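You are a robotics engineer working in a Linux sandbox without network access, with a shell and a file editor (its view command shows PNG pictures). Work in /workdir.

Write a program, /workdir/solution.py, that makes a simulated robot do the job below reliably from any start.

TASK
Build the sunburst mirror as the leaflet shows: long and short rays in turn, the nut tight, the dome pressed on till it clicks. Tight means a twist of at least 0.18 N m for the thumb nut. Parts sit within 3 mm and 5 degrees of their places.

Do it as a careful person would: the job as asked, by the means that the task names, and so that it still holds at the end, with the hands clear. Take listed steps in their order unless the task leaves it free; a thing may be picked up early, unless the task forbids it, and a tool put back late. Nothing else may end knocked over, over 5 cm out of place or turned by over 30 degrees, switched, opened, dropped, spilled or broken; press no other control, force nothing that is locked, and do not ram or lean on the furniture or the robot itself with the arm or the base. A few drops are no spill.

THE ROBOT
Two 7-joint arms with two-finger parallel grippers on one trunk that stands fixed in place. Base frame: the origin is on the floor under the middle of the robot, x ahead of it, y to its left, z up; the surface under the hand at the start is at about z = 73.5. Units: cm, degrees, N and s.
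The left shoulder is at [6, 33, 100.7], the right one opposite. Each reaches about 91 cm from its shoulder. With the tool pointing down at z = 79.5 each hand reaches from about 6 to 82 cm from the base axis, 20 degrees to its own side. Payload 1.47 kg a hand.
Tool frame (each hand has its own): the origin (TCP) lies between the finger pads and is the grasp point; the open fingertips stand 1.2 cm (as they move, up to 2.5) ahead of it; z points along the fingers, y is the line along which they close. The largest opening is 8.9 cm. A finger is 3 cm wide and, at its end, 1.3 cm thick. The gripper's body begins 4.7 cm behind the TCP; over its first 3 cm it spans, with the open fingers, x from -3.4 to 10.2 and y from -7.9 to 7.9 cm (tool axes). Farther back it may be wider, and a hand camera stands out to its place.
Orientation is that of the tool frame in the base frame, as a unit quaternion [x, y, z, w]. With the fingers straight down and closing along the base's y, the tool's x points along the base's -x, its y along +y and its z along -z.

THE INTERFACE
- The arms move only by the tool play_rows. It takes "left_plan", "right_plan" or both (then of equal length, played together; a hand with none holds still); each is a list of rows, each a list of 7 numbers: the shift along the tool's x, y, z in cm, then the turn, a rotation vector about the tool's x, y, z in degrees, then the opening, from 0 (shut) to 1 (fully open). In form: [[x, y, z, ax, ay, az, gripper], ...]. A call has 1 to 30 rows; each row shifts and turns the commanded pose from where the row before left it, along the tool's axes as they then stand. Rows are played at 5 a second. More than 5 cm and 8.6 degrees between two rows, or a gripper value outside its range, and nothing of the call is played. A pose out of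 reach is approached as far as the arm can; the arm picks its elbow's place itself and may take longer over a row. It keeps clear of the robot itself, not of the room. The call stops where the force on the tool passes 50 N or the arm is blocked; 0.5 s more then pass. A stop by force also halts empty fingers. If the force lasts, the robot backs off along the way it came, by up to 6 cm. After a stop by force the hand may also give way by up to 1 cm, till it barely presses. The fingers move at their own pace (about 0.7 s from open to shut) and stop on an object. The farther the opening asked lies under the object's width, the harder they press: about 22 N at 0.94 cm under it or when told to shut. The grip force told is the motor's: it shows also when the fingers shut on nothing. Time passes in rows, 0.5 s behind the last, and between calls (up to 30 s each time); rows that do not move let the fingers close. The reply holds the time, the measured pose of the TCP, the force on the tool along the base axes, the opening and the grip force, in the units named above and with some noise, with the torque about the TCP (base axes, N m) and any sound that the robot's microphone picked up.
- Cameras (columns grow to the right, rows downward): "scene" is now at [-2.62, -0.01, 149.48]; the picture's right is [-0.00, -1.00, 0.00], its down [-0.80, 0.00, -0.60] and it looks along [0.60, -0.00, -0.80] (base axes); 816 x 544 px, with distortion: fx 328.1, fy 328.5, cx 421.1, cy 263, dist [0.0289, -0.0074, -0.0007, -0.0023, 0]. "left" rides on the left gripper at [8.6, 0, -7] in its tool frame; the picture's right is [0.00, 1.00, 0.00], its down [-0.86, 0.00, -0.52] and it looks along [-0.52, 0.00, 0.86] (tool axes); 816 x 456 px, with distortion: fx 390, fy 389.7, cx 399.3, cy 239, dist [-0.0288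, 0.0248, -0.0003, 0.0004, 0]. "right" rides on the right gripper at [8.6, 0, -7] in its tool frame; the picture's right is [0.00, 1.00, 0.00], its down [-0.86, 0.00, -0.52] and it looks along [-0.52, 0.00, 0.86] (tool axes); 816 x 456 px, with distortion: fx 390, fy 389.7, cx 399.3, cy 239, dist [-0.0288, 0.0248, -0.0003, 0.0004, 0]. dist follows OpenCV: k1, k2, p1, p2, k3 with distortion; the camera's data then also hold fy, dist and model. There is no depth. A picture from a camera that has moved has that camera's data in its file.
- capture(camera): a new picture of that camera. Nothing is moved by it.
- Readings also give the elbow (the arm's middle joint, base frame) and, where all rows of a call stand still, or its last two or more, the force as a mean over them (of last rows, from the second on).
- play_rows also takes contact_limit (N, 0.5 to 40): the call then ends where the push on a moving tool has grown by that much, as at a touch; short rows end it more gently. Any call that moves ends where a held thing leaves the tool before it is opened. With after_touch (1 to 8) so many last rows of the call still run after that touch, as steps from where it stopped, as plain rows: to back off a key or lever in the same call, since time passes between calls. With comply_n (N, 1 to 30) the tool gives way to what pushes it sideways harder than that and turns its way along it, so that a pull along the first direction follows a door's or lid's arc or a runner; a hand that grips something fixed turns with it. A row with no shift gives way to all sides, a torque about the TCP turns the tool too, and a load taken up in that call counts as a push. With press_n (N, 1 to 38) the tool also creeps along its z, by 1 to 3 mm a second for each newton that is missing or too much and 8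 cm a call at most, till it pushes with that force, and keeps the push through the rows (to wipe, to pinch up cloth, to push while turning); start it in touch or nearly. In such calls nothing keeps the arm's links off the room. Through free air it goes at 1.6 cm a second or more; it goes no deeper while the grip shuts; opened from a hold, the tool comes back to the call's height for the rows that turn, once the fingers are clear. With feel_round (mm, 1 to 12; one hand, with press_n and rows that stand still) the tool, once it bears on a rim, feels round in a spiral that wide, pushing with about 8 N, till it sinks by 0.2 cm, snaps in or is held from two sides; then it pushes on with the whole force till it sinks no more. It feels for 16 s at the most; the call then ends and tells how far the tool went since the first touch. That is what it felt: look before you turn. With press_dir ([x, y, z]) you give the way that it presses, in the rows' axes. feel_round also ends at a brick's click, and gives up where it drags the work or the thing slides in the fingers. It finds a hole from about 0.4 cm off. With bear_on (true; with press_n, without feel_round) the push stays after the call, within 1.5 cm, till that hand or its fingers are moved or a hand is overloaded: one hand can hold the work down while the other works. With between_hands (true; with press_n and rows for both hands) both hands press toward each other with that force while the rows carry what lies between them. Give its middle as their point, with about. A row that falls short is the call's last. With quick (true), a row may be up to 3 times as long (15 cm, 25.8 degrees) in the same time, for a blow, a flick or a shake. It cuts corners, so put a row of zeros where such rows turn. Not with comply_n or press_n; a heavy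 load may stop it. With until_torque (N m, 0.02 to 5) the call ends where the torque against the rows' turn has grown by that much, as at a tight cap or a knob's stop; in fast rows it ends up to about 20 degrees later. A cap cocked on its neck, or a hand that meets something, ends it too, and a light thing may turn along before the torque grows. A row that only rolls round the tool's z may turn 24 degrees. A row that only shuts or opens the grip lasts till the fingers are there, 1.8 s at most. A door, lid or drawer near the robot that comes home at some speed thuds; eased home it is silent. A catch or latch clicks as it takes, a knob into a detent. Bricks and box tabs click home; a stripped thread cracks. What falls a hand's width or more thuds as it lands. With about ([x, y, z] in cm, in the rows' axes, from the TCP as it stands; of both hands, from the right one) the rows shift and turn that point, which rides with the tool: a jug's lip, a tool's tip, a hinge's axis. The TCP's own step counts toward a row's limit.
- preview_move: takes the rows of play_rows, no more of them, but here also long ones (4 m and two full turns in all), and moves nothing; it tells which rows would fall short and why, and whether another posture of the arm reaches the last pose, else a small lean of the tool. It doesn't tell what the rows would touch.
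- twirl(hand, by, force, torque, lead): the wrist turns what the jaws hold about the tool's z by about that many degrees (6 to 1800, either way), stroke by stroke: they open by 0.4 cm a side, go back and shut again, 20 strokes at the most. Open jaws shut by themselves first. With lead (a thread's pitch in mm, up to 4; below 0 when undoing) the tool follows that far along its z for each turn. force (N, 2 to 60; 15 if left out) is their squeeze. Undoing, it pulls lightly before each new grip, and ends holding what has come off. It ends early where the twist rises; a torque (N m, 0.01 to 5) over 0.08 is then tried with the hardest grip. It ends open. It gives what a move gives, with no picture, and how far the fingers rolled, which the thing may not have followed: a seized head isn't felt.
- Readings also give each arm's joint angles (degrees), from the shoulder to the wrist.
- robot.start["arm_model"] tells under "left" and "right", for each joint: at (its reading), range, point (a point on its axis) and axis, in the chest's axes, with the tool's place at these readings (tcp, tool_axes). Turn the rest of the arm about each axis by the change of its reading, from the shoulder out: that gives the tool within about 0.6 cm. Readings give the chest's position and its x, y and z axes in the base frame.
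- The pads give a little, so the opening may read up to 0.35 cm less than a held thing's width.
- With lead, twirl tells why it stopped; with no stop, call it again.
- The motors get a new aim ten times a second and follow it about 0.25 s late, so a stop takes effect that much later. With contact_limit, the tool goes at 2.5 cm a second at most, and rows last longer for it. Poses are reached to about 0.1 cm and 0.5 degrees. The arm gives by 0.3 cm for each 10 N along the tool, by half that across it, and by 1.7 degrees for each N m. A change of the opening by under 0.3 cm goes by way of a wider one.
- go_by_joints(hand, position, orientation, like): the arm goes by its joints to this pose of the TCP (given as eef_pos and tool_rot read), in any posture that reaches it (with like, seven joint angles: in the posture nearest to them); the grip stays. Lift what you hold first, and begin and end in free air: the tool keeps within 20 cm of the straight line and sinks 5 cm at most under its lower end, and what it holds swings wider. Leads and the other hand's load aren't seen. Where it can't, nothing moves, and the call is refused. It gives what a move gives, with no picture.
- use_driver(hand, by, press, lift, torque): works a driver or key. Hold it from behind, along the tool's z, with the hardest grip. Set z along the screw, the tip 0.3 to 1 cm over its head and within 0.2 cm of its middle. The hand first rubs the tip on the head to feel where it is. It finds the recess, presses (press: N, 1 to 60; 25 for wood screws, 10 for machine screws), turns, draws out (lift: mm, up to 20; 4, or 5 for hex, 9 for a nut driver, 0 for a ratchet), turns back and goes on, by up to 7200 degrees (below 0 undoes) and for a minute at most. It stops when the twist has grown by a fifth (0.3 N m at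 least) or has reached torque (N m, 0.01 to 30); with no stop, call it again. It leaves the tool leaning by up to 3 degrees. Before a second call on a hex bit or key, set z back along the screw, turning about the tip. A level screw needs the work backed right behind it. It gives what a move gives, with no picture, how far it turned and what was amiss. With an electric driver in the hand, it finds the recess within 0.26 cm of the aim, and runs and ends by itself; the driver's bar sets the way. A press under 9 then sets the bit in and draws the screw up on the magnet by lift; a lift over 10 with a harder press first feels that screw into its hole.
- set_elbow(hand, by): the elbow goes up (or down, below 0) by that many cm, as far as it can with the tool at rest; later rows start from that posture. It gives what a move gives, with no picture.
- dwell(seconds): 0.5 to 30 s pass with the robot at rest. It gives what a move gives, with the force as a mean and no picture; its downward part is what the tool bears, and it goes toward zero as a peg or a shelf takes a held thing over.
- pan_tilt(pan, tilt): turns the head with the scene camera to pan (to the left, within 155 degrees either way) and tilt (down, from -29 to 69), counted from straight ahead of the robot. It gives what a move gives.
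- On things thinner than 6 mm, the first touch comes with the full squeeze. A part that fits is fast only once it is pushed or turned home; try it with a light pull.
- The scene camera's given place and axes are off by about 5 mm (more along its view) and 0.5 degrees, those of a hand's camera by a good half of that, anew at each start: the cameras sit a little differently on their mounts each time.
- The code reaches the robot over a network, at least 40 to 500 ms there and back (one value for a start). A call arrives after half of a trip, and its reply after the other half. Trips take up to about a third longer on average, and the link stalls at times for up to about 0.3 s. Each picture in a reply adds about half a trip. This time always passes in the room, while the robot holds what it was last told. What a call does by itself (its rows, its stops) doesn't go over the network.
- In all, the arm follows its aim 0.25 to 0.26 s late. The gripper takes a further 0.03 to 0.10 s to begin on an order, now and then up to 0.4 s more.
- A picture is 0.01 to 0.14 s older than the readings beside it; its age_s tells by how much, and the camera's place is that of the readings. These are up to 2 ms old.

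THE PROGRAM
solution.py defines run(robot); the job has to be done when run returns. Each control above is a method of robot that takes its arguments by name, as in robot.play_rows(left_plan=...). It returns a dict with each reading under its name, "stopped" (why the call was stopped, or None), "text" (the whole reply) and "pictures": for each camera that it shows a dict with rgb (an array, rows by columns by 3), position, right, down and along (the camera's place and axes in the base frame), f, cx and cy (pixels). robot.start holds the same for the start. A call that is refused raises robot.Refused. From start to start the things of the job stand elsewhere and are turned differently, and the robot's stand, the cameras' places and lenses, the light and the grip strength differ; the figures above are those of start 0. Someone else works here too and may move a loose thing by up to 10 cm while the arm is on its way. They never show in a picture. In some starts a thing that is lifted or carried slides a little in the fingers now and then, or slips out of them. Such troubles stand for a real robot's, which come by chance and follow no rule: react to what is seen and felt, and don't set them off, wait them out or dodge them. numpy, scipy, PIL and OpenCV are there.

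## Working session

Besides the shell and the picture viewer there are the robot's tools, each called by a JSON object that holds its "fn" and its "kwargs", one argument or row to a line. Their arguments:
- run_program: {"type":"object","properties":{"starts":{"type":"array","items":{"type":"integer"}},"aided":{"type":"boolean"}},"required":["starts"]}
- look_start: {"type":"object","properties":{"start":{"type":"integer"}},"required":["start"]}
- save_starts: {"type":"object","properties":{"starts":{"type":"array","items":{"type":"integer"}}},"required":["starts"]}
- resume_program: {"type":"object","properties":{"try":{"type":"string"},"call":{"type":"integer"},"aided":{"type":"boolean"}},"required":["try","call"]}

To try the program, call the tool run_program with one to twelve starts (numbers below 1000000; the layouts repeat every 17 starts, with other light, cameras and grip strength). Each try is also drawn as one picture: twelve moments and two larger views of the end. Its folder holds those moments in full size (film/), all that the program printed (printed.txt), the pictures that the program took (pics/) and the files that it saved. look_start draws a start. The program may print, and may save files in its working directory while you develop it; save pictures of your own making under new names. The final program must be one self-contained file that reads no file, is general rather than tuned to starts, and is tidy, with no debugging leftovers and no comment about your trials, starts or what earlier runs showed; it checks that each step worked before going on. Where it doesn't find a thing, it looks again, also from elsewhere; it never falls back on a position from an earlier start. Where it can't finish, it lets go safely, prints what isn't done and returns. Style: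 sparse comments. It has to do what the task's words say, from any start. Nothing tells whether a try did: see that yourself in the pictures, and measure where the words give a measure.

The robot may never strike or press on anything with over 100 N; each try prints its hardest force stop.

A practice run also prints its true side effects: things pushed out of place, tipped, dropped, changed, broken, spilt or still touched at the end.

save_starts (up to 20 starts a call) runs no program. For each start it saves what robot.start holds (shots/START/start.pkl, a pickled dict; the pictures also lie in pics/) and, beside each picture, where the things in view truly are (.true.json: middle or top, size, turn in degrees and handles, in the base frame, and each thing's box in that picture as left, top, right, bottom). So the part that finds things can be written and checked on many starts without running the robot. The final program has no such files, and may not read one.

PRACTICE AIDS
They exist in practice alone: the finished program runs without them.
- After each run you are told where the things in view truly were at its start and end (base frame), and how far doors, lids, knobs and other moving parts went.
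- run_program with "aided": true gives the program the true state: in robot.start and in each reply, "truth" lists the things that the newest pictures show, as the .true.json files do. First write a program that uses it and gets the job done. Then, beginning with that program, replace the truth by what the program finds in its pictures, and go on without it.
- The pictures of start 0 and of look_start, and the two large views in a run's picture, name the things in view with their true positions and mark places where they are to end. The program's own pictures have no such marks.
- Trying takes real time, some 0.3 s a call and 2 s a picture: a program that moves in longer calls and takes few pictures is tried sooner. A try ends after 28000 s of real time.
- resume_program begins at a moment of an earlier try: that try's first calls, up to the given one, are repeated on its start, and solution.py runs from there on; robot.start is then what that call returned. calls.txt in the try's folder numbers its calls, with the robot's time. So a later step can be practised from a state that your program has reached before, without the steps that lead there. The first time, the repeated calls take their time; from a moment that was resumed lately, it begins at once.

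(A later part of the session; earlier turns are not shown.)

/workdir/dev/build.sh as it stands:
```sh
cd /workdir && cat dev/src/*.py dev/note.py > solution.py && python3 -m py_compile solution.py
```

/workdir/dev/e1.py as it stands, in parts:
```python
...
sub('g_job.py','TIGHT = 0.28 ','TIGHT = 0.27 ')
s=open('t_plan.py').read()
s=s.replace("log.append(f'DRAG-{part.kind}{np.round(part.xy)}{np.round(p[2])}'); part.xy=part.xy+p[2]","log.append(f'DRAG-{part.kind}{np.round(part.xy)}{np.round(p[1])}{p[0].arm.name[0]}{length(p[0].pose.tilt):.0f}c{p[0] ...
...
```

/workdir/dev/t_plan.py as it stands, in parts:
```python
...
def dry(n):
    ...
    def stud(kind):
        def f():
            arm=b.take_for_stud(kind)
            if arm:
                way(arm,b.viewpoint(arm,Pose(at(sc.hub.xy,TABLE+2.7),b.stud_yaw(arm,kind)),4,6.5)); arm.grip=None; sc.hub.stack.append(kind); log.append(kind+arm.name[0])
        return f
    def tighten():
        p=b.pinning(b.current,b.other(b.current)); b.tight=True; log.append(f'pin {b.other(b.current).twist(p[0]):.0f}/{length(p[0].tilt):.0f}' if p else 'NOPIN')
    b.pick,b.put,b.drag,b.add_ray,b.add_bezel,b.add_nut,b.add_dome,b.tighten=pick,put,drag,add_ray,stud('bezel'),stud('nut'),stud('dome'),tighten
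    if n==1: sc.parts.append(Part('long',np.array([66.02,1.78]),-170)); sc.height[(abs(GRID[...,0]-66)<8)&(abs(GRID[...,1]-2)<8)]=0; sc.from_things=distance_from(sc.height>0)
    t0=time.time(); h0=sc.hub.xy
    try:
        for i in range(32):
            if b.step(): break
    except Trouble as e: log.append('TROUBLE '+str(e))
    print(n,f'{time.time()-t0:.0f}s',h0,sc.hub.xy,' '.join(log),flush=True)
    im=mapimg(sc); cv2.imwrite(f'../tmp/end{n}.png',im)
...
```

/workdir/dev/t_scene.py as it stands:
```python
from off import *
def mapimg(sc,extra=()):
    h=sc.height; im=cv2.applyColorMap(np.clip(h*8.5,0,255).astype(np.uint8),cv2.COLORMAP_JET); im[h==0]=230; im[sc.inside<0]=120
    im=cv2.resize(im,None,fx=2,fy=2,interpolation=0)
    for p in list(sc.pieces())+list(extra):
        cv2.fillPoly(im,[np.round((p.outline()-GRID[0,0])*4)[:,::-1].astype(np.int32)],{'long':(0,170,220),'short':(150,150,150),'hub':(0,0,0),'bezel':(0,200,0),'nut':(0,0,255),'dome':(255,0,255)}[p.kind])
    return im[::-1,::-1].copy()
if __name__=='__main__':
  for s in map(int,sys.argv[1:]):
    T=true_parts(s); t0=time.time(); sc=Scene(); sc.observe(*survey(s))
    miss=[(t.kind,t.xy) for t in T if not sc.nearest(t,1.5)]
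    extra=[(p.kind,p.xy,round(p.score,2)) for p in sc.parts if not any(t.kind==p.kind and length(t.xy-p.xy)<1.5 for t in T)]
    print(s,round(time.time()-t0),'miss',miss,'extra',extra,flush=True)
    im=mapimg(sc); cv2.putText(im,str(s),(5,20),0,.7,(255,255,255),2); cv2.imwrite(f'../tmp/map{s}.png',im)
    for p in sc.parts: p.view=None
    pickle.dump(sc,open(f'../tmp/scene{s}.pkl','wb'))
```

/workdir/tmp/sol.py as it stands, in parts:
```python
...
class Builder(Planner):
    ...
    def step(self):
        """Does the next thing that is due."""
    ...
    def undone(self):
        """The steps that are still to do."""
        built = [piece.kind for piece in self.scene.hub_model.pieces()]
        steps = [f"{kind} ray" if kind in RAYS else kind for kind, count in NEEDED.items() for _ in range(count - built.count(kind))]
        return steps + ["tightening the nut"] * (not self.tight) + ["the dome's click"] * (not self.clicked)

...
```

```bash
cd /workdir/dev/src; sed -n 1,330p g_job.py
```

```text
# ---------------------------------------------------------------- the job

SURVEY = ((46, 48), (65, 35), (46, 22), (63, 9), (48, -4))
CHECK_VIEWS = ((-100, 6, 3, 0), (-50, 13, 1, 4), (0, 5, 3, 0), (50, 11, 2, -4), (100, 6, 3, 0))
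TIGHT = 0.27                      # N m


class Builder(Planner):
    def __init__(self, robot):
        self.robot, self.readings = robot, dict(robot.start)
        super().__init__([Arm(robot, name, self.readings) for name in ("left", "right")])
        self.surveys = 0
        self.tight = self.clicked = False

    def other(self, arm):
        return self.arms[arm is self.arms[0]]

    def travel(self, arm, goal):
        arm.go(*self.way(arm, goal))

    def park(self, arm):
        if length(arm.aim.p - arm.park.p) > 1:
            arm.move(arm.aim.height(max(HIGH, arm.aim.p[2])), arm.park)
            arm.unwind(arm.park)

    def use(self, arm):
        """Makes an arm ready for work, with the other one out of its way."""
        self.park(self.other(arm))
        if abs(arm.joints[2]) > 40 or self.readings[arm.name + "_elbow"][2] < 108:
            self.park(arm)
        self.current = arm
        return arm

    def survey(self):
        """Looks over the whole table, each time from other places."""
        for arm in self.arms:
            self.park(arm)
            arm.set_gap(1.0)
        self.readings.update(self.robot.pan_tilt(pan=0, tilt=50))
        views = [View(self.robot.capture(camera="scene")["pictures"]["scene"])]
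        shift = ((0, 0), (-6, 6), (2, -5))[self.surveys % 3]
        self.surveys += 1
        for arm in self.arms:
            yaw = -90 * arm.side
            for x, y in np.add(SURVEY, shift):
                arm.move(Pose([x, y * arm.side, HIGH + 1], yaw, lean(yaw, -20)))
                views.append(arm.picture())
            self.park(arm)
        self.scene = Scene(self.scene.hub_model)
        self.scene.observe(*views)
        note("survey", [(p.kind, round(p.score, 2)) for p in self.scene.parts if p.score < 1.5], len(self.scene.parts))

    def look(self, arm, pose):
        if pose is None:
            raise Trouble("no place to look from")
        self.travel(arm, pose)
        view = arm.picture()
        if arm.grip:
            self.gauge(arm, view)
            view.cover(view.open, arm.grip.part_at(arm.pose), 0, 0.5)
        self.scene.observe(view)
        return view

    def sight(self, arm, part, pose, height=7.0):
        """Looks at a part from close by, and from farther up if it doesn't show. It must be where it was thought to be."""
        for extra in (0, 3, 9):
            view = self.look(arm, self.viewpoint(arm, pose, max(arm.gap, arm.opening), height + extra))
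            seen = self.scene.nearest(part, 15 if NEEDED[part.kind] == 1 else 2)
            if seen and seen.view is view:
                turned = wrap(seen.yaw - part.yaw, 360 if part.kind in RAYS or part.slots else 30)
                if length(seen.xy - part.xy) > 2 or (abs(turned) > 12 and (part.kind in RAYS or 0 < len(part.slots) < 12)):
                    raise Trouble(f"the {part.kind} has been moved")
                seen.yaw = part.yaw + turned * (part.kind in RAYS or part.kind == "hub")
                note("sight", seen, truth=seen)
                return seen
        self.scene.forget(seen)
        raise Trouble(f"the {part.kind} is not where it was")

    def calibrate(self, arm):
        """Finds how the hand's camera really sits, from views of the hub on all sides."""
        self.use(arm).set_gap(4.0)
        hub = self.scene.hub
        views = []
        for twist, height, ahead, aside in CHECK_VIEWS:
            yaw = arm.azimuth(hub.xy) + 180 + twist
            spots = (Pose(at(hub.xy + ahead * unit(yaw) + aside * unit(yaw + 90), TABLE + 2.8 + height + up), yaw) for up in (0, 4))
            spot = next((spot for spot in spots if self.allows(arm, spot, arm.gap)), None)
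            if spot:
                self.travel(arm, spot)
                views.append(arm.picture())
        if len(views) < 3:
            raise Trouble("too little room round the hub")
        mount = calibrate(views, hub)
        note("mount", arm.name, mount)
        if mount is not None:
            arm.mount = mount
            for view in {part.view for part in self.scene.parts if part.view and part.view.arm is arm} | set(views):
                view.remount(mount)
            self.scene.parts = [replace(part.view.fit(part, (7, 4, 3)), score=part.score) if part.view and part.view.arm is arm
                                and part.kind != "hub" else part for part in self.scene.parts]
        self.scene.forget(hub)
        self.scene.observe(views[-1])

    # ---- taking and putting down

    def holds(self, arm, view=None):
        """Whether the load is in the fingers. Of the bezel, which is held from inside, only a picture tells."""
        if arm.grip.kind != "bezel":
            return abs(arm.opening - arm.grip.opening) < 0.4
        bezel = arm.grip.part_at(arm.pose)
        washer = (view or arm.picture()).fit(replace(bezel, kind="washer", z=bezel.z + 0.2), (12, 8, 5, 3))
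        note("washer", washer, washer.xy - bezel.xy, truth=bezel)
        return washer.score > 0.45 and length(washer.xy - bezel.xy) < 0.7

    def check_hold(self, arm, view=None):
        if not self.holds(arm, view):
            raise Trouble(f"the {arm.grip.kind} is not in the fingers")

    def pick(self, grip, part):
        arm, hold = self.use(grip.arm), HOLD[part.kind]
        pose = grip.pose_for(part)
        self.failures.append((arm.name, pose))
        arm.set_gap(max(hold.wide, 4.0))
        if part.fallen:
            self.travel(arm, pose.raised(4))
        else:
            part = self.sight(arm, part, pose, 7.0 if arm.mount.any() else 10.0)
        pose = grip.pose_for(part)
        gap = self.approach_gap(part, pose)
        if gap is None:
            raise Trouble(f"no room for the fingers round the {part.kind}")
        arm.gap = gap
        arm.settle(pose.raised(2.6))
        if part.kind == "bezel":
            arm.lower(pose.p[2] - 0.4)
        else:
            arm.lower(pose.p[2], 4.0, 0.3)
        if arm.pose.p[2] > pose.p[2] + 0.4:
            raise Trouble(f"the fingers met something above the {part.kind}")
        arm.set_gap(hold.asked)
        note("grasp", arm.name, part, grip.turn, gap, arm.opening, arm.pose.p - pose.p)
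        if not (1.2 if part.fallen and part.kind in RAYS else hold.held - 0.2) < arm.opening < hold.held + 0.4:
            arm.set_gap(gap)
            self.scene.forget(part)
            raise Trouble(f"the fingers missed the {part.kind}")
        ahead = 0 if part.kind == "bezel" else (part.xy - arm.pose.p[:2]) @ arm.pose.axes[:2, 0]
        grip.offset = np.array([ahead, 0, arm.pose.p[2] - part.z])
        arm.grip, grip.opening = grip, arm.opening
        self.scene.forget(part)
        arm.rise(CARRY + 0.2)
        self.check_hold(arm)
        self.failures.pop()

    def gauge(self, arm, view):
        """Sees whether the load is still there, and whether it has slid along the fingers."""
        self.check_hold(arm, view)
        grip, along = arm.grip, unit(arm.pose.yaw)
        if grip.kind in ("bezel", "hub"):
            return
        expected = grip.part_at(arm.pose)
        fits = [view.fit(replace(expected, xy=expected.xy + shift * along)) for shift in (0, -0.45, 0.45, -0.9, 0.9)]
        best = max(fits, key=lambda part: part.score)
        shift = (best.xy - expected.xy) @ along
        note("gauge", fits[0], (fits[0].xy - expected.xy) @ rot_z(arm.pose.yaw)[:2, :2], "best", best.score, shift, truth=expected)
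        if abs(shift) > 0.35 and best.score > max(0.6, fits[0].score + 0.15 * (best is not fits[0]) - 0.01):
            grip.offset = grip.offset - (shift, 0, 0)
            note("SLID")

    def release(self, arm, lift=0.0):
        if lift:
            arm.rise(lift)
        arm.set_gap(HOLD[arm.grip.kind].narrow)
        arm.grip = None

    def put(self, arm, spot):
        """Sets the load down on the table."""
        grip = arm.grip
        pose = grip.pose_for(spot)
        self.failures.append((arm.name, pose))
        self.look(arm, self.viewpoint(arm, pose, arm.opening, 5.0))
        if self.crowding(spot, None, 1.0):
            raise Trouble("the place is taken")
        arm.settle(pose.raised(CARRY))
        arm.lower(pose.p[2] - 0.15, step=0.3)
        self.release(arm, 0.4 * (spot.kind == "bezel"))
        arm.rise(4)
        self.failures.pop()
        if spot.kind == "hub":
            self.scene.set_hub(spot)
        else:
            self.scene.parts.append(spot)
        self.sight(arm, spot, pose)

    def tip_over(self, arm, roll):
        """Lays a ray that is held on its side back on its underside."""
        plan = self.tipping(arm.grip, arm.pose.p[:2], roll)
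        if plan is None:
            raise Trouble("no room to turn the ray over")
        spot, pose = plan
        self.failures.append((arm.name, pose))
        self.travel(arm, pose.raised(CARRY + 1))
        self.check_hold(arm)
        arm.lower(pose.p[2] - 0.2, 2.0)
        note("tip", spot, arm.pose.p - pose.p, self.readings[arm.name + "_ft_force"], truth=spot)
        arm.go(arm.aim.raised(0.35), step=1.0)
        arm.set_gap(arm.grip.opening + 0.7)
        arm.grip = None
        arm.go(arm.aim.shifted(-4 * pose.axes[:, 2]), step=0.5)
        arm.rise(4)
        self.failures.pop()
        return spot

    def set_aside(self, parts, site, shared=False):
        """Carries one of these parts to a free place, or drags one to where it can be taken, or makes room for that."""
        neighbours = [other for part in parts for other in self.crowding(part, part, 7.0)]
        for group in (parts, neighbours):
            for part in group:
                for _, grip in self.grips(part)[:4]:
                    spot = self.parking(grip, part.xy, site, part, shared and group is parts)
                    if spot:
                        self.pick(grip, part)
                        return self.put(grip.arm, spot)
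            if any(self.drag(part) for part in group):
                return None
        raise Trouble("the parts in question can't be moved")

    def drag(self, part):
        """Slides a part over the table into the open; returns whether there was a way to."""
        plan = self.dragging(part)
        if plan is None:
            return False
        catch, shift = plan
        arm = self.use(catch.arm)
        self.failures.append((arm.name, catch.pose))
        arm.set_gap(max(catch.gap, 4.0))
        seen = self.sight(arm, part, catch.pose)
        pose = catch.pose.shifted(at(seen.xy - part.xy, 0))
        note("drag", seen, length(pose.tilt), catch.gap, catch.asked, shift)
        arm.gap = catch.gap
        arm.settle(pose.raised(2.5))
        arm.lower(pose.p[2] - 0.3 * (catch.gap == 0), 4.0, 0.3)
        if arm.pose.p[2] > pose.p[2] + 0.4:
            raise Trouble(f"the fingers met something above the {part.kind}")
        arm.set_gap(catch.asked)
        pressing = {} if catch.gap else {"press_n": 5, "press_dir": (-UP @ pose.axes).tolist()}
        arm.move(arm.aim.shifted(at(shift, 0)), step=0.5, **pressing or {"contact_limit": 12})
        note("dragged", arm.pose.p - pose.p, arm.opening, self.readings["stopped"], truth=replace(seen, xy=seen.xy + shift))
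        arm.aim = arm.pose
        arm.set_gap(catch.gap)
        arm.go(arm.aim.shifted(at(-0.3 * shift / length(shift) * (catch.gap == catch.asked), 0.2)), arm.aim.raised(4), step=2.0)
        seen.xy = seen.xy + (arm.pose.p - pose.p)[:2] * (catch.gap > 0)
        self.look_round(arm, seen.xy)
        return True

    def look_round(self, arm, xy):
        """Looks at a place and its surroundings from two sides."""
        for twists in ((-60, -100, -20), (60, 100, 20)):
            yaws = (arm.azimuth(xy) + 180 + twist for twist in twists)
            spots = (Pose(at(xy + 3 * unit(yaw) - back * unit(arm.azimuth(xy)), TABLE + 16), yaw) for yaw in yaws for back in (0, 5, 10))
            spot = next((spot for spot in spots if self.allows(arm, spot, arm.gap)), None)
            if spot:
                self.look(arm, spot)

    # ---- the leaflet's steps

    def move_hub(self, site):
        hub = self.scene.hub
        blockers = self.crowding(replace(hub, xy=site), hub)
        if blockers:
            return self.set_aside(blockers, site)
        for _, grip in self.grips(hub):
            spot = replace(hub, xy=site)
            pose = grip.pose_for(spot)
            if self.allows(grip.arm, pose, HOLD["hub"].wide, [hub]) and self.viewpoint(grip.arm, pose, 4.0):
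                self.pick(grip, hub)
                return self.put(grip.arm, spot)
        if not self.drag(hub):
            raise Trouble("the hub can't be moved")

    def bring(self, arm, yaw, height):
        """Carries the load over the hub and sees where the hub is now."""
        hub = self.scene.hub
        return self.sight(arm, hub, Pose(at(hub.xy, TABLE + arm.grip.offset[2]), yaw), height)

    def add_ray(self, kind):
        plan = self.insertion(kind, self.current)
        if plan is None:
            hub, rays = self.scene.hub, self.scene.of_kind(kind)
            blockers = [part for slot in self.free_slots(kind) for part in self.crowding(hub.seat(kind, slot), None, 3.0)]
            return self.set_aside(blockers or rays, hub.xy, shared=not blockers)
        ray, grip, slot = plan
        arm = grip.arm
        if not arm.mount.any():
            return self.calibrate(arm)
        self.pick(grip, ray)
        self.failures.append((arm.name, grip.pose_for(self.scene.hub.seat(kind, slot))))
        for _ in range(2):
            seat = self.bring(arm, grip.pose_for(self.scene.hub.seat(kind, slot)).yaw, 5.5).seat(kind, slot)
            if self.crowding(seat, None, 0.3):
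                raise Trouble("something lies in the way of the slot")
            pose = grip.pose_for(seat)
            self.travel(arm, pose.raised(CARRY))
            arm.settle(pose.raised(1.15))
            sunk = arm.sink(pose.p[2], 0.17)
            note("insert", slot, (arm.pose.p - pose.p) @ rot_z(seat.yaw), truth=seat)
            self.check_hold(arm)
            if sunk:
                break
        self.release(arm)
        arm.rise(3)
        self.check_seat(arm, kind, slot)
        self.failures.pop()

    def check_seat(self, arm, kind, slot):
        """Counts a ray as put in only if its tang feels flush with the hub and it is seen in its slot."""
        hub = self.scene.hub
        tang = Pose(at(hub.xy + 4.2 * unit(hub.yaw + 30 * slot), TABLE + 1.4 + tip_ahead(0)), arm.aim.yaw)
        arm.gap = 0
        arm.go(tang.raised(1.5))
        flush = arm.sink(tang.p[2], 0.2)
        note("touch", arm.pose.p[2] - tang.p[2])
        arm.gap = 4.0
        self.scene.set_hub(replace(hub, slots={**hub.slots, slot: kind}))
        try:
            hub = self.sight(arm, self.scene.hub, Pose(at(hub.xy, TABLE + 2.8), tang.yaw), 9)
            seat = hub.seat(kind, slot)
            ray = hub.view.fit(seat)
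            note("seat", ray, (ray.xy - seat.xy) @ rot_z(seat.yaw)[:2, :2], ray.yaw - seat.yaw, truth=ray)
```

```bash
cd /workdir/dev/src; sed -n 331,600p g_job.py; cat ../note.py; cat ../off.py ../idx.py ../ed.py
```

```text
            if not flush or ray.score < 0.4 or length(ray.xy - seat.xy) > 0.35 or abs(ray.yaw - seat.yaw) > 4:
                self.scene.parts.append(ray)
                raise Trouble("the ray is not in its slot")
        except Trouble:
            del self.scene.hub_model.slots[slot]
            raise

    def take_for_stud(self, kind):
        """Picks up the part; returns the hand that holds it, or nothing if the part had to be moved first."""
        part, hub = self.scene.of_kind(kind)[0], self.scene.hub
        grip = next((grip for _, grip in self.grips(part) if self.stud_yaw(grip.arm, kind) is not None), None)
        if grip is None:
            return self.set_aside([part], hub.xy)
        if not grip.arm.mount.any():
            return self.calibrate(grip.arm)
        self.pick(grip, part)
        return grip.arm

    def stud_yaw(self, arm, kind):
        hub = self.scene.hub
        for twist in (100, 70, 40, 0) if kind == "nut" else (0, 30, -30, 60, -60, 90, -90):
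            pose = Pose(at(hub.xy, TABLE + 4.5), arm.azimuth(hub.xy) + 180 + twist)
            if self.allows(arm, pose, HOLD[kind].wide, [hub], spare=1.0) and self.viewpoint(arm, pose, HOLD[kind].wide, 4):
                return pose.yaw
        return None

    def over_stud(self, arm, kind):
        """Brings the load just over the stud; returns the pose that would hold it in its place."""
        yaw = self.stud_yaw(arm, kind)
        if yaw is None:
            raise Trouble("the hand can't get at the stud")
        seat = replace(self.bring(arm, yaw, 6.5).seat(kind), yaw=yaw - arm.grip.turn)
        pose = arm.grip.pose_for(seat)
        arm.settle(pose.raised(TABLE + CARRY - seat.z))
        return pose

    def check_stud(self, arm, kind, height):
        """Counts a part as put on only if it is seen in the middle of the hub."""
        hub = self.scene.hub
        self.scene.set_hub(replace(hub, stack=hub.stack + [kind]))
        try:
            hub = self.sight(arm, self.scene.hub, Pose(at(hub.xy, TABLE + 4), arm.aim.yaw))
            part = hub.view.fit(replace(hub.seat(kind), z=TABLE + height), (10, 6, 4, 3))
            note("stacked", part, part.xy - hub.xy, "z", hub.view.fit(part, rises=True).z - TABLE, truth=part)
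            if part.score < 0.4 or length(part.xy - hub.xy) > 0.3:
                raise Trouble(f"the {kind} is not on the stud")
        except Trouble:
            self.scene.hub_model.stack.pop()
            raise

    def onto_stud(self, arm, kind, above, slack):
        for _ in range(3):
            pose = self.over_stud(arm, kind)
            sunk = arm.sink(pose.p[2] + above, slack)
            note("stud", arm.pose.p - pose.p, truth=self.scene.hub.seat(kind))
            if sunk:
                return
        raise Trouble(f"the {kind} doesn't go onto the stud")

    def add_bezel(self):
        arm = self.take_for_stud("bezel")
        if arm:
            self.onto_stud(arm, "bezel", 0.0, 0.45)
            self.release(arm, 0.4)
            arm.rise(3)
            self.check_stud(arm, "bezel", SEAT_HEIGHT["bezel"])

    def stroke(self, arm, angle, pace, **options):
        """Grips the nut, turns it, lets go and turns back; returns whether a twist stopped it."""
        count, gap = int(angle / pace), HOLD["nut"].wide
        arm.gap = 0
        rows = [[0] * 7] * 2 + [[0, 0, 0, 0, 0, pace, 0]] * count
        if count < 14:
            rows += [[0] * 6 + [gap]] + [[0, 0, 0, 0, 0, -pace, gap]] * count
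        start = arm.aim
        stopped = arm.play(rows, **options)
        note("stroke", stopped, arm.pose.p, wrap(arm.pose.yaw - start.yaw), self.readings[arm.name + "_torque"], arm.opening, truth=self.scene.hub.seat("nut"))
        arm.aim = arm.pose
        arm.set_gap(gap)
        return bool(stopped)

    def add_nut(self):
        arm = self.take_for_stud("nut")
        if arm:
            self.onto_stud(arm, "nut", 0.72, 0.11)
            arm.grip = None
            self.stroke(arm, self.swing(arm, arm.aim), 20, press_n=8)
            arm.rise(3)
            self.check_stud(arm, "nut", 2.45)

    def tighten(self):
        arms = [arm for arm in self.arms if arm.mount.any() and self.stud_yaw(arm, "nut") is not None]
        if not arms:
            raise Trouble("no hand gets at the nut")
        arm = self.use(self.current if self.current in arms else arms[0])
        arm.set_gap(HOLD["nut"].wide)
        hub = self.scene.hub
        pose = Pose(at(hub.xy, TABLE + 4.6), self.stud_yaw(arm, "nut"))
        hub = self.sight(arm, hub, pose)
        pose = Pose(at(hub.xy, TABLE + 4.6), pose.yaw)
        arm.settle(pose.raised(2))
        angle = self.swing(arm, pose)
        if arm.lower(pose.p[2]) or angle < 60:
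            raise Trouble("the fingers don't get round the nut")
        for _ in range(3200 // angle):
            if self.stroke(arm, angle, 20, press_n=8, until_torque=0.12):
                break
            arm.settle(Pose(at(arm.pose.p, pose.p[2]), pose.yaw))
        arm.rise(3)
        self.tighten_pinned(arm)

    def tighten_pinned(self, arm):
        """The last turn, with the other hand holding the work still."""
        helper, hub = self.other(arm), self.scene.hub
        hub = self.sight(arm, hub, Pose(at(hub.xy, TABLE + 4.6), self.stud_yaw(arm, "nut")))
        plan = self.pinning(arm, helper)
        if plan is None:
            raise Trouble("the other hand finds no hold on the work")
        pin, pose = plan
        self.failures.append((helper.name, pin))
        arm.go(pose.raised(2))
        arm.settle(pose.raised(2))
        helper.set_gap(0)
        outside = pin.shifted(at(8 * (pin.p[:2] - hub.xy) / length(pin.p[:2] - hub.xy), 5))
        try:
            self.travel(helper, outside)
            helper.settle(pin.raised(1.5))
            if not helper.lower(pin.p[2] - 0.6):
                raise Trouble("the other hand found nothing to hold")
            if arm.lower(pose.p[2]):
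                raise Trouble("the fingers don't get round the nut")
            for _ in range(6):
                helper.play([[0] * 7] * 2, press_n=10, bear_on=True, press_dir=(-UP @ pin.axes).tolist())
                note("pin", helper.pose.p - pin.p, self.readings[helper.name + "_ft_force"], helper.joints, truth=hub)
                stopped = self.stroke(arm, 75, 3, until_torque=TIGHT)
                note("pin after", helper.pose.p - pin.p, self.readings[helper.name + "_ft_force"], truth=hub)
                if stopped and abs(wrap(arm.pose.yaw - pose.yaw)) < 15:
                    self.tight = True
                    break
                arm.settle(Pose(at(arm.pose.p, pose.p[2]), pose.yaw))
        finally:
            arm.set_gap(HOLD["nut"].wide)
            arm.move(arm.aim.raised(3))
            helper.aim = helper.pose
            helper.move(helper.aim.raised(2), outside)
        self.park(helper)
        if not self.tight:
            raise Trouble("the nut doesn't come tight")
        self.failures.pop()

    def push(self, arm, **options):
        arm.play([[0] * 7] * 3, **options)
        arm.aim = arm.pose
        note("dome", arm.sounds, arm.pose.p[2] - TABLE, self.readings["stopped"])

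    def add_dome(self):
        arm = self.take_for_stud("dome")
        if arm:
            pose = self.over_stud(arm, "dome")
            arm.sounds = ""
            arm.lower(pose.p[2] - 0.1, step=0.15)
            note("stud", arm.pose.p - pose.p, truth=self.scene.hub.seat("dome"))
            self.check_hold(arm)
            for force in (12, 16, 20):
                self.push(arm, press_n=force, **{} if arm.heard_click else {"feel_round": 4})
                if arm.heard_click:
                    break
            self.clicked = arm.heard_click
            self.release(arm)
            arm.rise(3)
            self.check_stud(arm, "dome", SEAT_HEIGHT["dome"])

    def press_dome(self):
        """Presses the dome home from above."""
        arm, hub = self.use(self.current), self.scene.hub
        arm.set_gap(4.0)
        top = TABLE + SEAT_HEIGHT["dome"] + HEIGHT["dome"] + tip_ahead(0)
        pose = Pose(at(hub.xy, top), self.stud_yaw(arm, "dome"))
        pose = Pose(at(self.sight(arm, hub, pose).xy, top), pose.yaw)
        arm.gap = 0
        arm.settle(pose.raised(2))
        arm.lower(top - 0.3)
        self.push(arm, press_n=30)
        self.clicked = arm.heard_click or abs(arm.pose.p[2] - top) < 0.2
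        arm.rise(3)
        if not self.clicked:
            self.scene.hub.stack.pop()
            raise Trouble("the dome doesn't click")

    # ---- the whole

    def missing(self):
        kinds = [piece.kind for piece in self.scene.pieces()]
        return [kind for kind, count in NEEDED.items() if kinds.count(kind) < count]

    def step(self):
        """Does the next thing that is due."""
        if self.missing():
            self.survey()
        if self.missing():
            raise Trouble("not found: " + ", ".join(self.missing()))
        hub = self.scene.hub
        site = None if hub.slots else self.site()
        wedged = [] if hub.slots else [part for part in self.crowding(hub, hub, 16.0) if not self.grips(part)]
        if site is not None:
            self.move_hub(site)
        elif wedged:
            self.set_aside(wedged, hub.xy)
        elif len(hub.slots) < 12:
            self.add_ray("long" if list(hub.slots.values()).count("long") < 6 else "short")
        elif "bezel" not in hub.stack:
            self.add_bezel()
        elif "nut" not in hub.stack:
            self.add_nut()
        elif not self.tight:
            self.tighten()
        elif "dome" not in hub.stack:
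            self.add_dome()
        else:
            self.press_dome()

    def free_hand(self, arm):
        """Puts down what the hand still holds, and looks at where it was."""
        grip, xy = arm.grip, arm.pose.p[:2]
        if grip and self.holds(arm):
            spot = self.parking(grip, xy, self.scene.hub_model.xy)
            if spot is None:
                raise Trouble(f"no place for the {grip.kind}")
            return self.put(arm, spot)
        arm.grip = None
        arm.move(arm.aim.height(max(arm.aim.p[2], TABLE + 9)))
        arm.set_gap(1.0)
        self.look_round(arm, xy)

    def lift_off(self):
        for arm in self.arms:
            away = np.array([-4, 0, HIGH + 2 - arm.aim.p[2]])
            arm.follow([arm.aim.shifted(share * away) for share in np.linspace(0, 1, 3 + int(length(away) / 3))[1:]])
            arm.unwind(arm.park)

    def undone(self):
        """The steps that are still to do."""
        built = [piece.kind for piece in self.scene.hub_model.pieces()]
        steps = [f"{kind} ray" if kind in RAYS else kind for kind, count in NEEDED.items() for _ in range(count - built.count(kind))]
        return steps + ["tightening the nut"] * (not self.tight) + ["the dome's click"] * (not self.clicked)

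    def build(self):
        self.lift_off()
        fewest, setbacks, tries, troubled = np.inf, 0, 0, False
        while self.undone() and setbacks < 6 and tries < 25:
            try:
                if self.current and (troubled or self.current.grip):
                    troubled = False
                    self.free_hand(self.current)
                self.step()
            except Trouble as trouble:
                note("TROUBLE", trouble, self.readings["clock"], around(self.current))
                print(trouble)
                setbacks, troubled = setbacks + 1, True
            tries += 1
            if len(self.undone()) < fewest:
                fewest, setbacks, tries = len(self.undone()), 0, 0
        for arm in self.arms:
            self.park(arm)
        if self.undone():
            print("Not done:", ", ".join(self.undone()))


def run(robot):
    Builder(robot).build()


_LOG = {"robot": None, "truth": []}
_KIND = {'long gold ray': 'long', 'short silver ray': 'short', 'slotted mirror hub': 'hub', 'round mirror bezel': 'bezel', 'thumb nut': 'nut', 'mirror dome': 'dome'}


def note(*items, truth=None):
    def text(v):
        if isinstance(v, Part):
            return f"<{v.kind} {v.xy[0]:.2f} {v.xy[1]:.2f} {wrap(v.yaw):.1f} z{v.z - TABLE:.2f} s{v.score:.2f}>"
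        if isinstance(v, np.ndarray):
            return str(np.round(v, 2).tolist())
        return f"{v:.2f}" if isinstance(v, float) else str(v)[:260]
    line = f"{_LOG.get('calls', 0):4d} " + " ".join(text(v) for v in items)
    if truth is not None:
        near = [t for t in _LOG["truth"] if _KIND.get(t["name"]) == truth.kind]
        if near:
            def place(t):
                back = (PROFILE[truth.kind][0, 0] + PROFILE[truth.kind][-1, 0]) / 2 if truth.kind in RAYS else 0
                return np.array(t["centre"][:2]) - back * unit(t["yaw"])
            t = min(near, key=lambda t: length(place(t) - truth.xy))
            line += f" | true {np.round(place(t) - truth.xy, 2).tolist()} z {t['centre'][2]} yaw {t['yaw']}"
    with open("log.txt", "a") as f:
        f.write(line + "\n")


def around(arm):
    if arm is None: return ""
    p = arm.pose.p
    return f"{arm.name} {np.round(p, 1).tolist()} o{arm.opening} " + ";".join(f"{_KIND.get(t['name'])}{t['centre']}{t['yaw']}" for t in _LOG["truth"] if length(np.array(t["centre"][:2]) - p[:2]) < 6 or t["centre"][2] > 74.35 and _KIND.get(t["name"]) in RAYS).replace(" ", "")


class _Spy:
    def __init__(self, robot):
        self._robot = robot
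        _LOG["calls"] = 0

    def __getattr__(self, name):
        thing = getattr(self._robot, name)
        if name in ("start", "Refused"):
            return thing

        def call(**arguments):
            reply = thing(**arguments)
            _LOG["calls"] += 1
            if reply.get("truth"):
                _LOG["truth"] = reply["truth"]
            if reply.get("heard"):
                note("HEARD", reply["heard"])
            return reply
        return call


_run = run


def run(robot):
    import traceback
    try:
        _run(_Spy(robot))
    except Exception:
        with open("log.txt", "a") as f:
            f.write(traceback.format_exc())
        raise
"""offline helpers"""
import sys,glob,json,time,pickle,os
sys.path.insert(0,'/workdir/dev')
import numpy as np, cv2
np.set_printoptions(suppress=True,precision=2,linewidth=200)
src=''.join(open(f).read() for f in sorted(glob.glob('/workdir/dev/src/*.py')))
open('/workdir/tmp/sol.py','w').write(src); sys.path.insert(0,'/workdir/tmp')
from sol import *
from geo import load
from truth import layout
class FakeArm:
    def __init__(s,p,opening=1.0,mount=None):
        A=np.array([p['right'],p['down'],p['along']],float); u,_,v=np.linalg.svd(A); A=u@v
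        a=np.radians(31.2); C=np.array([[0,1,0],[-np.cos(a),0,-np.sin(a)],[-np.sin(a),0,np.cos(a)]])
        R=A.T@C; s.pose=Pose.of(np.array(p['position'])-R@[8.6,0,-7],R); s.opening=opening; s.mount=np.zeros(6) if mount is None else mount
def view(f,opening=1.0,mount=None):
    p=load(f); v=View(p,None if 'scene' in f else FakeArm(p,opening,mount)); v.file=f; return v
def survey(s):
    d=f"/workdir/runs/{'017' if s<9 else '018'}_start{s}/pics"
    return [view(f) for f in sorted(glob.glob(d+'/*.png')) if '000_' not in f]
def true_parts(s):
    out=[]
    for k,xy,yaw in layout(s):
        if k in RAYS: xy=xy-unit(yaw)*(PROFILE[k][0,0]+PROFILE[k][-1,0])/2
        out.append(Part(k,xy,yaw))
    return out
def draw(v,parts,col=(0,255,0),im=None,label=True):
    if im is None:
        im=v.picture['rgb'][:,:,::-1].copy(); im[v.open==0]=im[v.open==0]//2+np.array([0,0,60],np.uint8)
    for p in parts:
        for u in v.project(p.edges()[:,:3]): 
            if abs(u).max()<2000: cv2.circle(im,(int(round(u[0])),int(round(u[1]))),0,col,-1)
        u=v.project(at(p.xy,p.z))
        if label and abs(u).max()<2000: cv2.putText(im,f'{p.kind} {p.score:.2f}',(int(u[0]),int(u[1])),0,.45,(0,0,255),1)
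    return im
import glob,re,sys,os
def pics(run,skip=None):
    """call number (as in log.txt) -> picture file"""
    caps=[int(l.split()[0]) for l in open(f'/workdir/runs/{run}/calls.txt') if 'capture' in l]
    fs=sorted([f for f in glob.glob(f'/workdir/runs/{run}/pics/*.png') if '/000_' not in f],key=lambda f:int(re.findall(r'/(\d+)_[a-z]+.png',f)[0]))
    if skip is None: skip={'022_start1':502}.get(run,0)
    return {c-skip:f for c,f in zip(caps[::-1],fs[::-1])}
def mounts(run):
    m={}
    if run.startswith('022'): run='019_start1'
    for l in open(f'/workdir/runs/{run}/log.txt'):
        w=l.split()
        if len(w)>2 and w[1]=='mount' and 'None' not in l: m[w[2]]=eval(l[l.index('['):l.index(']')+1])
    return m
if __name__=='__main__':
    p=pics(sys.argv[1]); print(' '.join(p[int(c)] for c in sys.argv[2:]))
def sub(f,a,b,n=1):
    p='/workdir/dev/src/'+f; s=open(p).read(); assert s.count(a)>=1,(f,a); open(p,'w').write(s.replace(a,b,n))
def between(f,a,b,new):
    p='/workdir/dev/src/'+f; s=open(p).read(); i=s.index(a); j=s.index(b,i) if b else len(s); open(p,'w').write(s[:i]+new+s[j:])
```

```bash
cd /workdir/dev; python3 - <<'E'
s=open('t_plan.py').read()
s=s.replace("log.append(kind+arm.name[0])","log.append(kind+arm.name[0]); b.clicked=kind=='dome'")
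s=s.replace("            if b.step(): break","            b.step()\n            if not b.undone(): break")
open('t_plan.py','w').write(s)
E
(timeout 560 python3 t_plan.py 0 1 2 3 4 5 6 7 8 > ../tmp/p1.txt 2>&1 &) ; timeout 560 python3 t_plan.py 9 10 11 12 13 14 15 16 > ../tmp/p2.txt 2>&1; sleep 15; cat ../tmp/p1.txt ../tmp/p2.txt
```

```text
0 9s [54.98  1.83] [51.  6.] put-short put-long put-hub L l L l put-short L put-nut L L L l L R r bezell nutr pin -76/50 domer
Traceback (most recent call last):
  File "/workdir/dev/t_plan.py", line 47, in <module>
    for n in map(int,sys.argv[1:]): dry(n)
                                    ~~~^^^
  File "/workdir/dev/t_plan.py", line 46, in dry
    im=mapimg(sc); cv2.imwrite(f'../tmp/end{n}.png',im)
  File "/workdir/dev/t_scene.py", line 6, in mapimg
    cv2.fillPoly(im,[np.round((p.outline()-GRID[0,0])*4)[:,::-1].astype(np.int32)],{'long':(0,170,220),'short':(150,150,150),'hub':(0,0,0),'bezel':(0,200,0),'nut':(0,0,255),'dome':(255,0,255)}[p.kind])
                                                                                   ~~~~~~~~~~~~~~~~~~~~~~~~~~~~~~~~~~~~~~~~~~~~~~~~~~~~~~~~~~~~~~~~~~~~~~~~~~~~~~~~~~~~~~~~~~~~~~~~~~~~~~~~~~~~~^^^^^^^^
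KeyError: 'stud'
9 9s [59.5 19.4] [54.  3.] put-short put-dome put-hub L l L l put-short put-nut put-short DRAG-long[78. 17.][-8.  4.]l15c0.5 L DRAG-long[84. 40.][-13.   1.]l40c0.5 l L R R R r L bezell nutr pin -77/50 domer
Traceback (most recent call last):
  File "/workdir/dev/t_plan.py", line 47, in <module>
    for n in map(int,sys.argv[1:]): dry(n)
                                    ~~~^^^
  File "/workdir/dev/t_plan.py", line 46, in dry
    im=mapimg(sc); cv2.imwrite(f'../tmp/end{n}.png',im)
  File "/workdir/dev/t_scene.py", line 6, in mapimg
    cv2.fillPoly(im,[np.round((p.outline()-GRID[0,0])*4)[:,::-1].astype(np.int32)],{'long':(0,170,220),'short':(150,150,150),'hub':(0,0,0),'bezel':(0,200,0),'nut':(0,0,255),'dome':(255,0,255)}[p.kind])
                                                                                   ~~~~~~~~~~~~~~~~~~~~~~~~~~~~~~~~~~~~~~~~~~~~~~~~~~~~~~~~~~~~~~~~~~~~~~~~~~~~~~~~~~~~~~~~~~~~~~~~~~~~~~~~~~~~~^^^^^^^^
KeyError: 'stud'
```

```bash
cd /workdir/dev; sed -i "s/'hub':(0,0,0),/'hub':(0,0,0),'stud':(90,90,90),/" t_scene.py
(timeout 560 python3 t_plan.py 0 1 2 3 4 5 6 7 8 > ../tmp/p1.txt 2>&1 &) ; timeout 560 python3 t_plan.py 9 10 11 12 13 14 15 16 > ../tmp/p2.txt 2>&1; sleep 25; cat ../tmp/p1.txt ../tmp/p2.txt
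```

```text
0 9s [54.98  1.83] [51.  6.] put-short put-long put-hub L l L l put-short L put-nut L L L l L R r bezell nutr pin -76/50 domer
1 6s [55.4   4.65] [54.  3.] put-long put-hub L L L l L DRAG-long[82. 16.][-5.  0.]l40c0.5 DRAG-long[77. 16.][-7.  6.]l25c0 l L R R r r r bezell nutr pin 99/50 domer
2 6s [50.19  0.8 ] [50.19  0.8 ] R r R l l put-short l L R R R R DRAG-short[ 63. -30.][-6.  0.]r40c0 r bezell nutr pin -24/50 domer
3 10s [66.51 16.01] [55.5  0. ] put-long put-hub L l l put-short L put-nut DRAG-long[80. 44.][-10.   0.]l15c0 L DRAG-long[80. 28.][-8.  0.]l15c0 l L l R R r r bezell nutr pin 110/50 domer
4 17s [65.31 10.77] [57.  0.] put-short put-short put-hub DRAG-short[71. -0.][-6. -5.]l15c0 L L L l put-nut l put-short l R R r R r DRAG-short[78. 14.][-8.  5.]l15c0.5 l DRAG-bezel[77. 50.][-7.  0.]l15c0 bezell nutr pin -45/50 domer
5 6s [55.72  5.19] [45.   7.5] put-long put-long (high 30) put-hub L l (high 30) l L put-short l put-short l l L L l r R bezell nutr pin -54/50 domer
6 5s [62.35 -2.13] [55.5  0. ] put-hub r l L l l put-short l L r R r r DRAG-short[ 70. -19.][-5.  0.]r25c0 r bezell nutr pin -40/50 domer
7 6s [44.13 19.8 ] [42. 15.] put-hub L L put-short l put-short L put-short l put-dome put-long r R r R l L r bezell nutr pin 103/50 domer
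8 5s [43.7   2.67] [43.7   2.67] L l L L r put-short put-short l L L l r r DRAG-short[ 57. -38.][-6.  0.]r25c0 r bezell nutl pin 93/50 domer
9 9s [59.5 19.4] [54.  3.] put-short put-dome put-hub L l L l put-short put-nut put-short DRAG-long[78. 17.][-8.  4.]l15c0.5 L DRAG-long[84. 40.][-13.   1.]l40c0.5 l L R R R r L bezell nutr pin -77/50 domer
10 8s [54.92  0.93] [52.5  3. ] put-hub l L l L l put-nut DRAG-long[76. 11.][-8.  3.]l25c0 put-long put-long R r R R r r r bezell nutr pin -30/50 domer
11 5s [42.46  7.79] [42.46  7.79] L l L L l put-short L L L L r R r bezell nutr pin -30/50 domel
12 5s [50.54  9.69] [50.54  9.69] R R L l put-short L put-short put-short L L l L L R r bezell nutr pin 106/50 domer
13 9s [58.17  3.63] [54.  3.] put-hub DRAG-long[69. 12.][-6. -3.]l40c12 L L l l put-short L put-short put-dome L L l L r put-short r put-short r bezell nutr pin -78/50 domer
14 9s [36.79  9.78] [39.  10.5] put-short put-hub L l L l L put-short put-nut put-long R R R r R r r bezell nutr pin 38/50 domer
15 4s [55.81  1.7 ] [55.81  1.7 ] L l L l put-short l put-short l l L R r r DRAG-short[ 69. -32.][-8. -3.]r40c0 r bezell nutr pin -32/50 domer
16 10s [52.07  9.37] [49.5  7.5] put-long put-hub DRAG-short[67. -9.][-8.  8.]l40c12 DRAG-long[70.  5.][-4.  0.]l25c0 L l L put-short l put-nut R put-short l L l L R r r bezell nutr pin -59/50 domer
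```

```bash
cd /workdir; sh dev/build.sh; cat dev/x3.py >> solution.py; python3 -m py_compile solution.py
```

```text
(no output)
```

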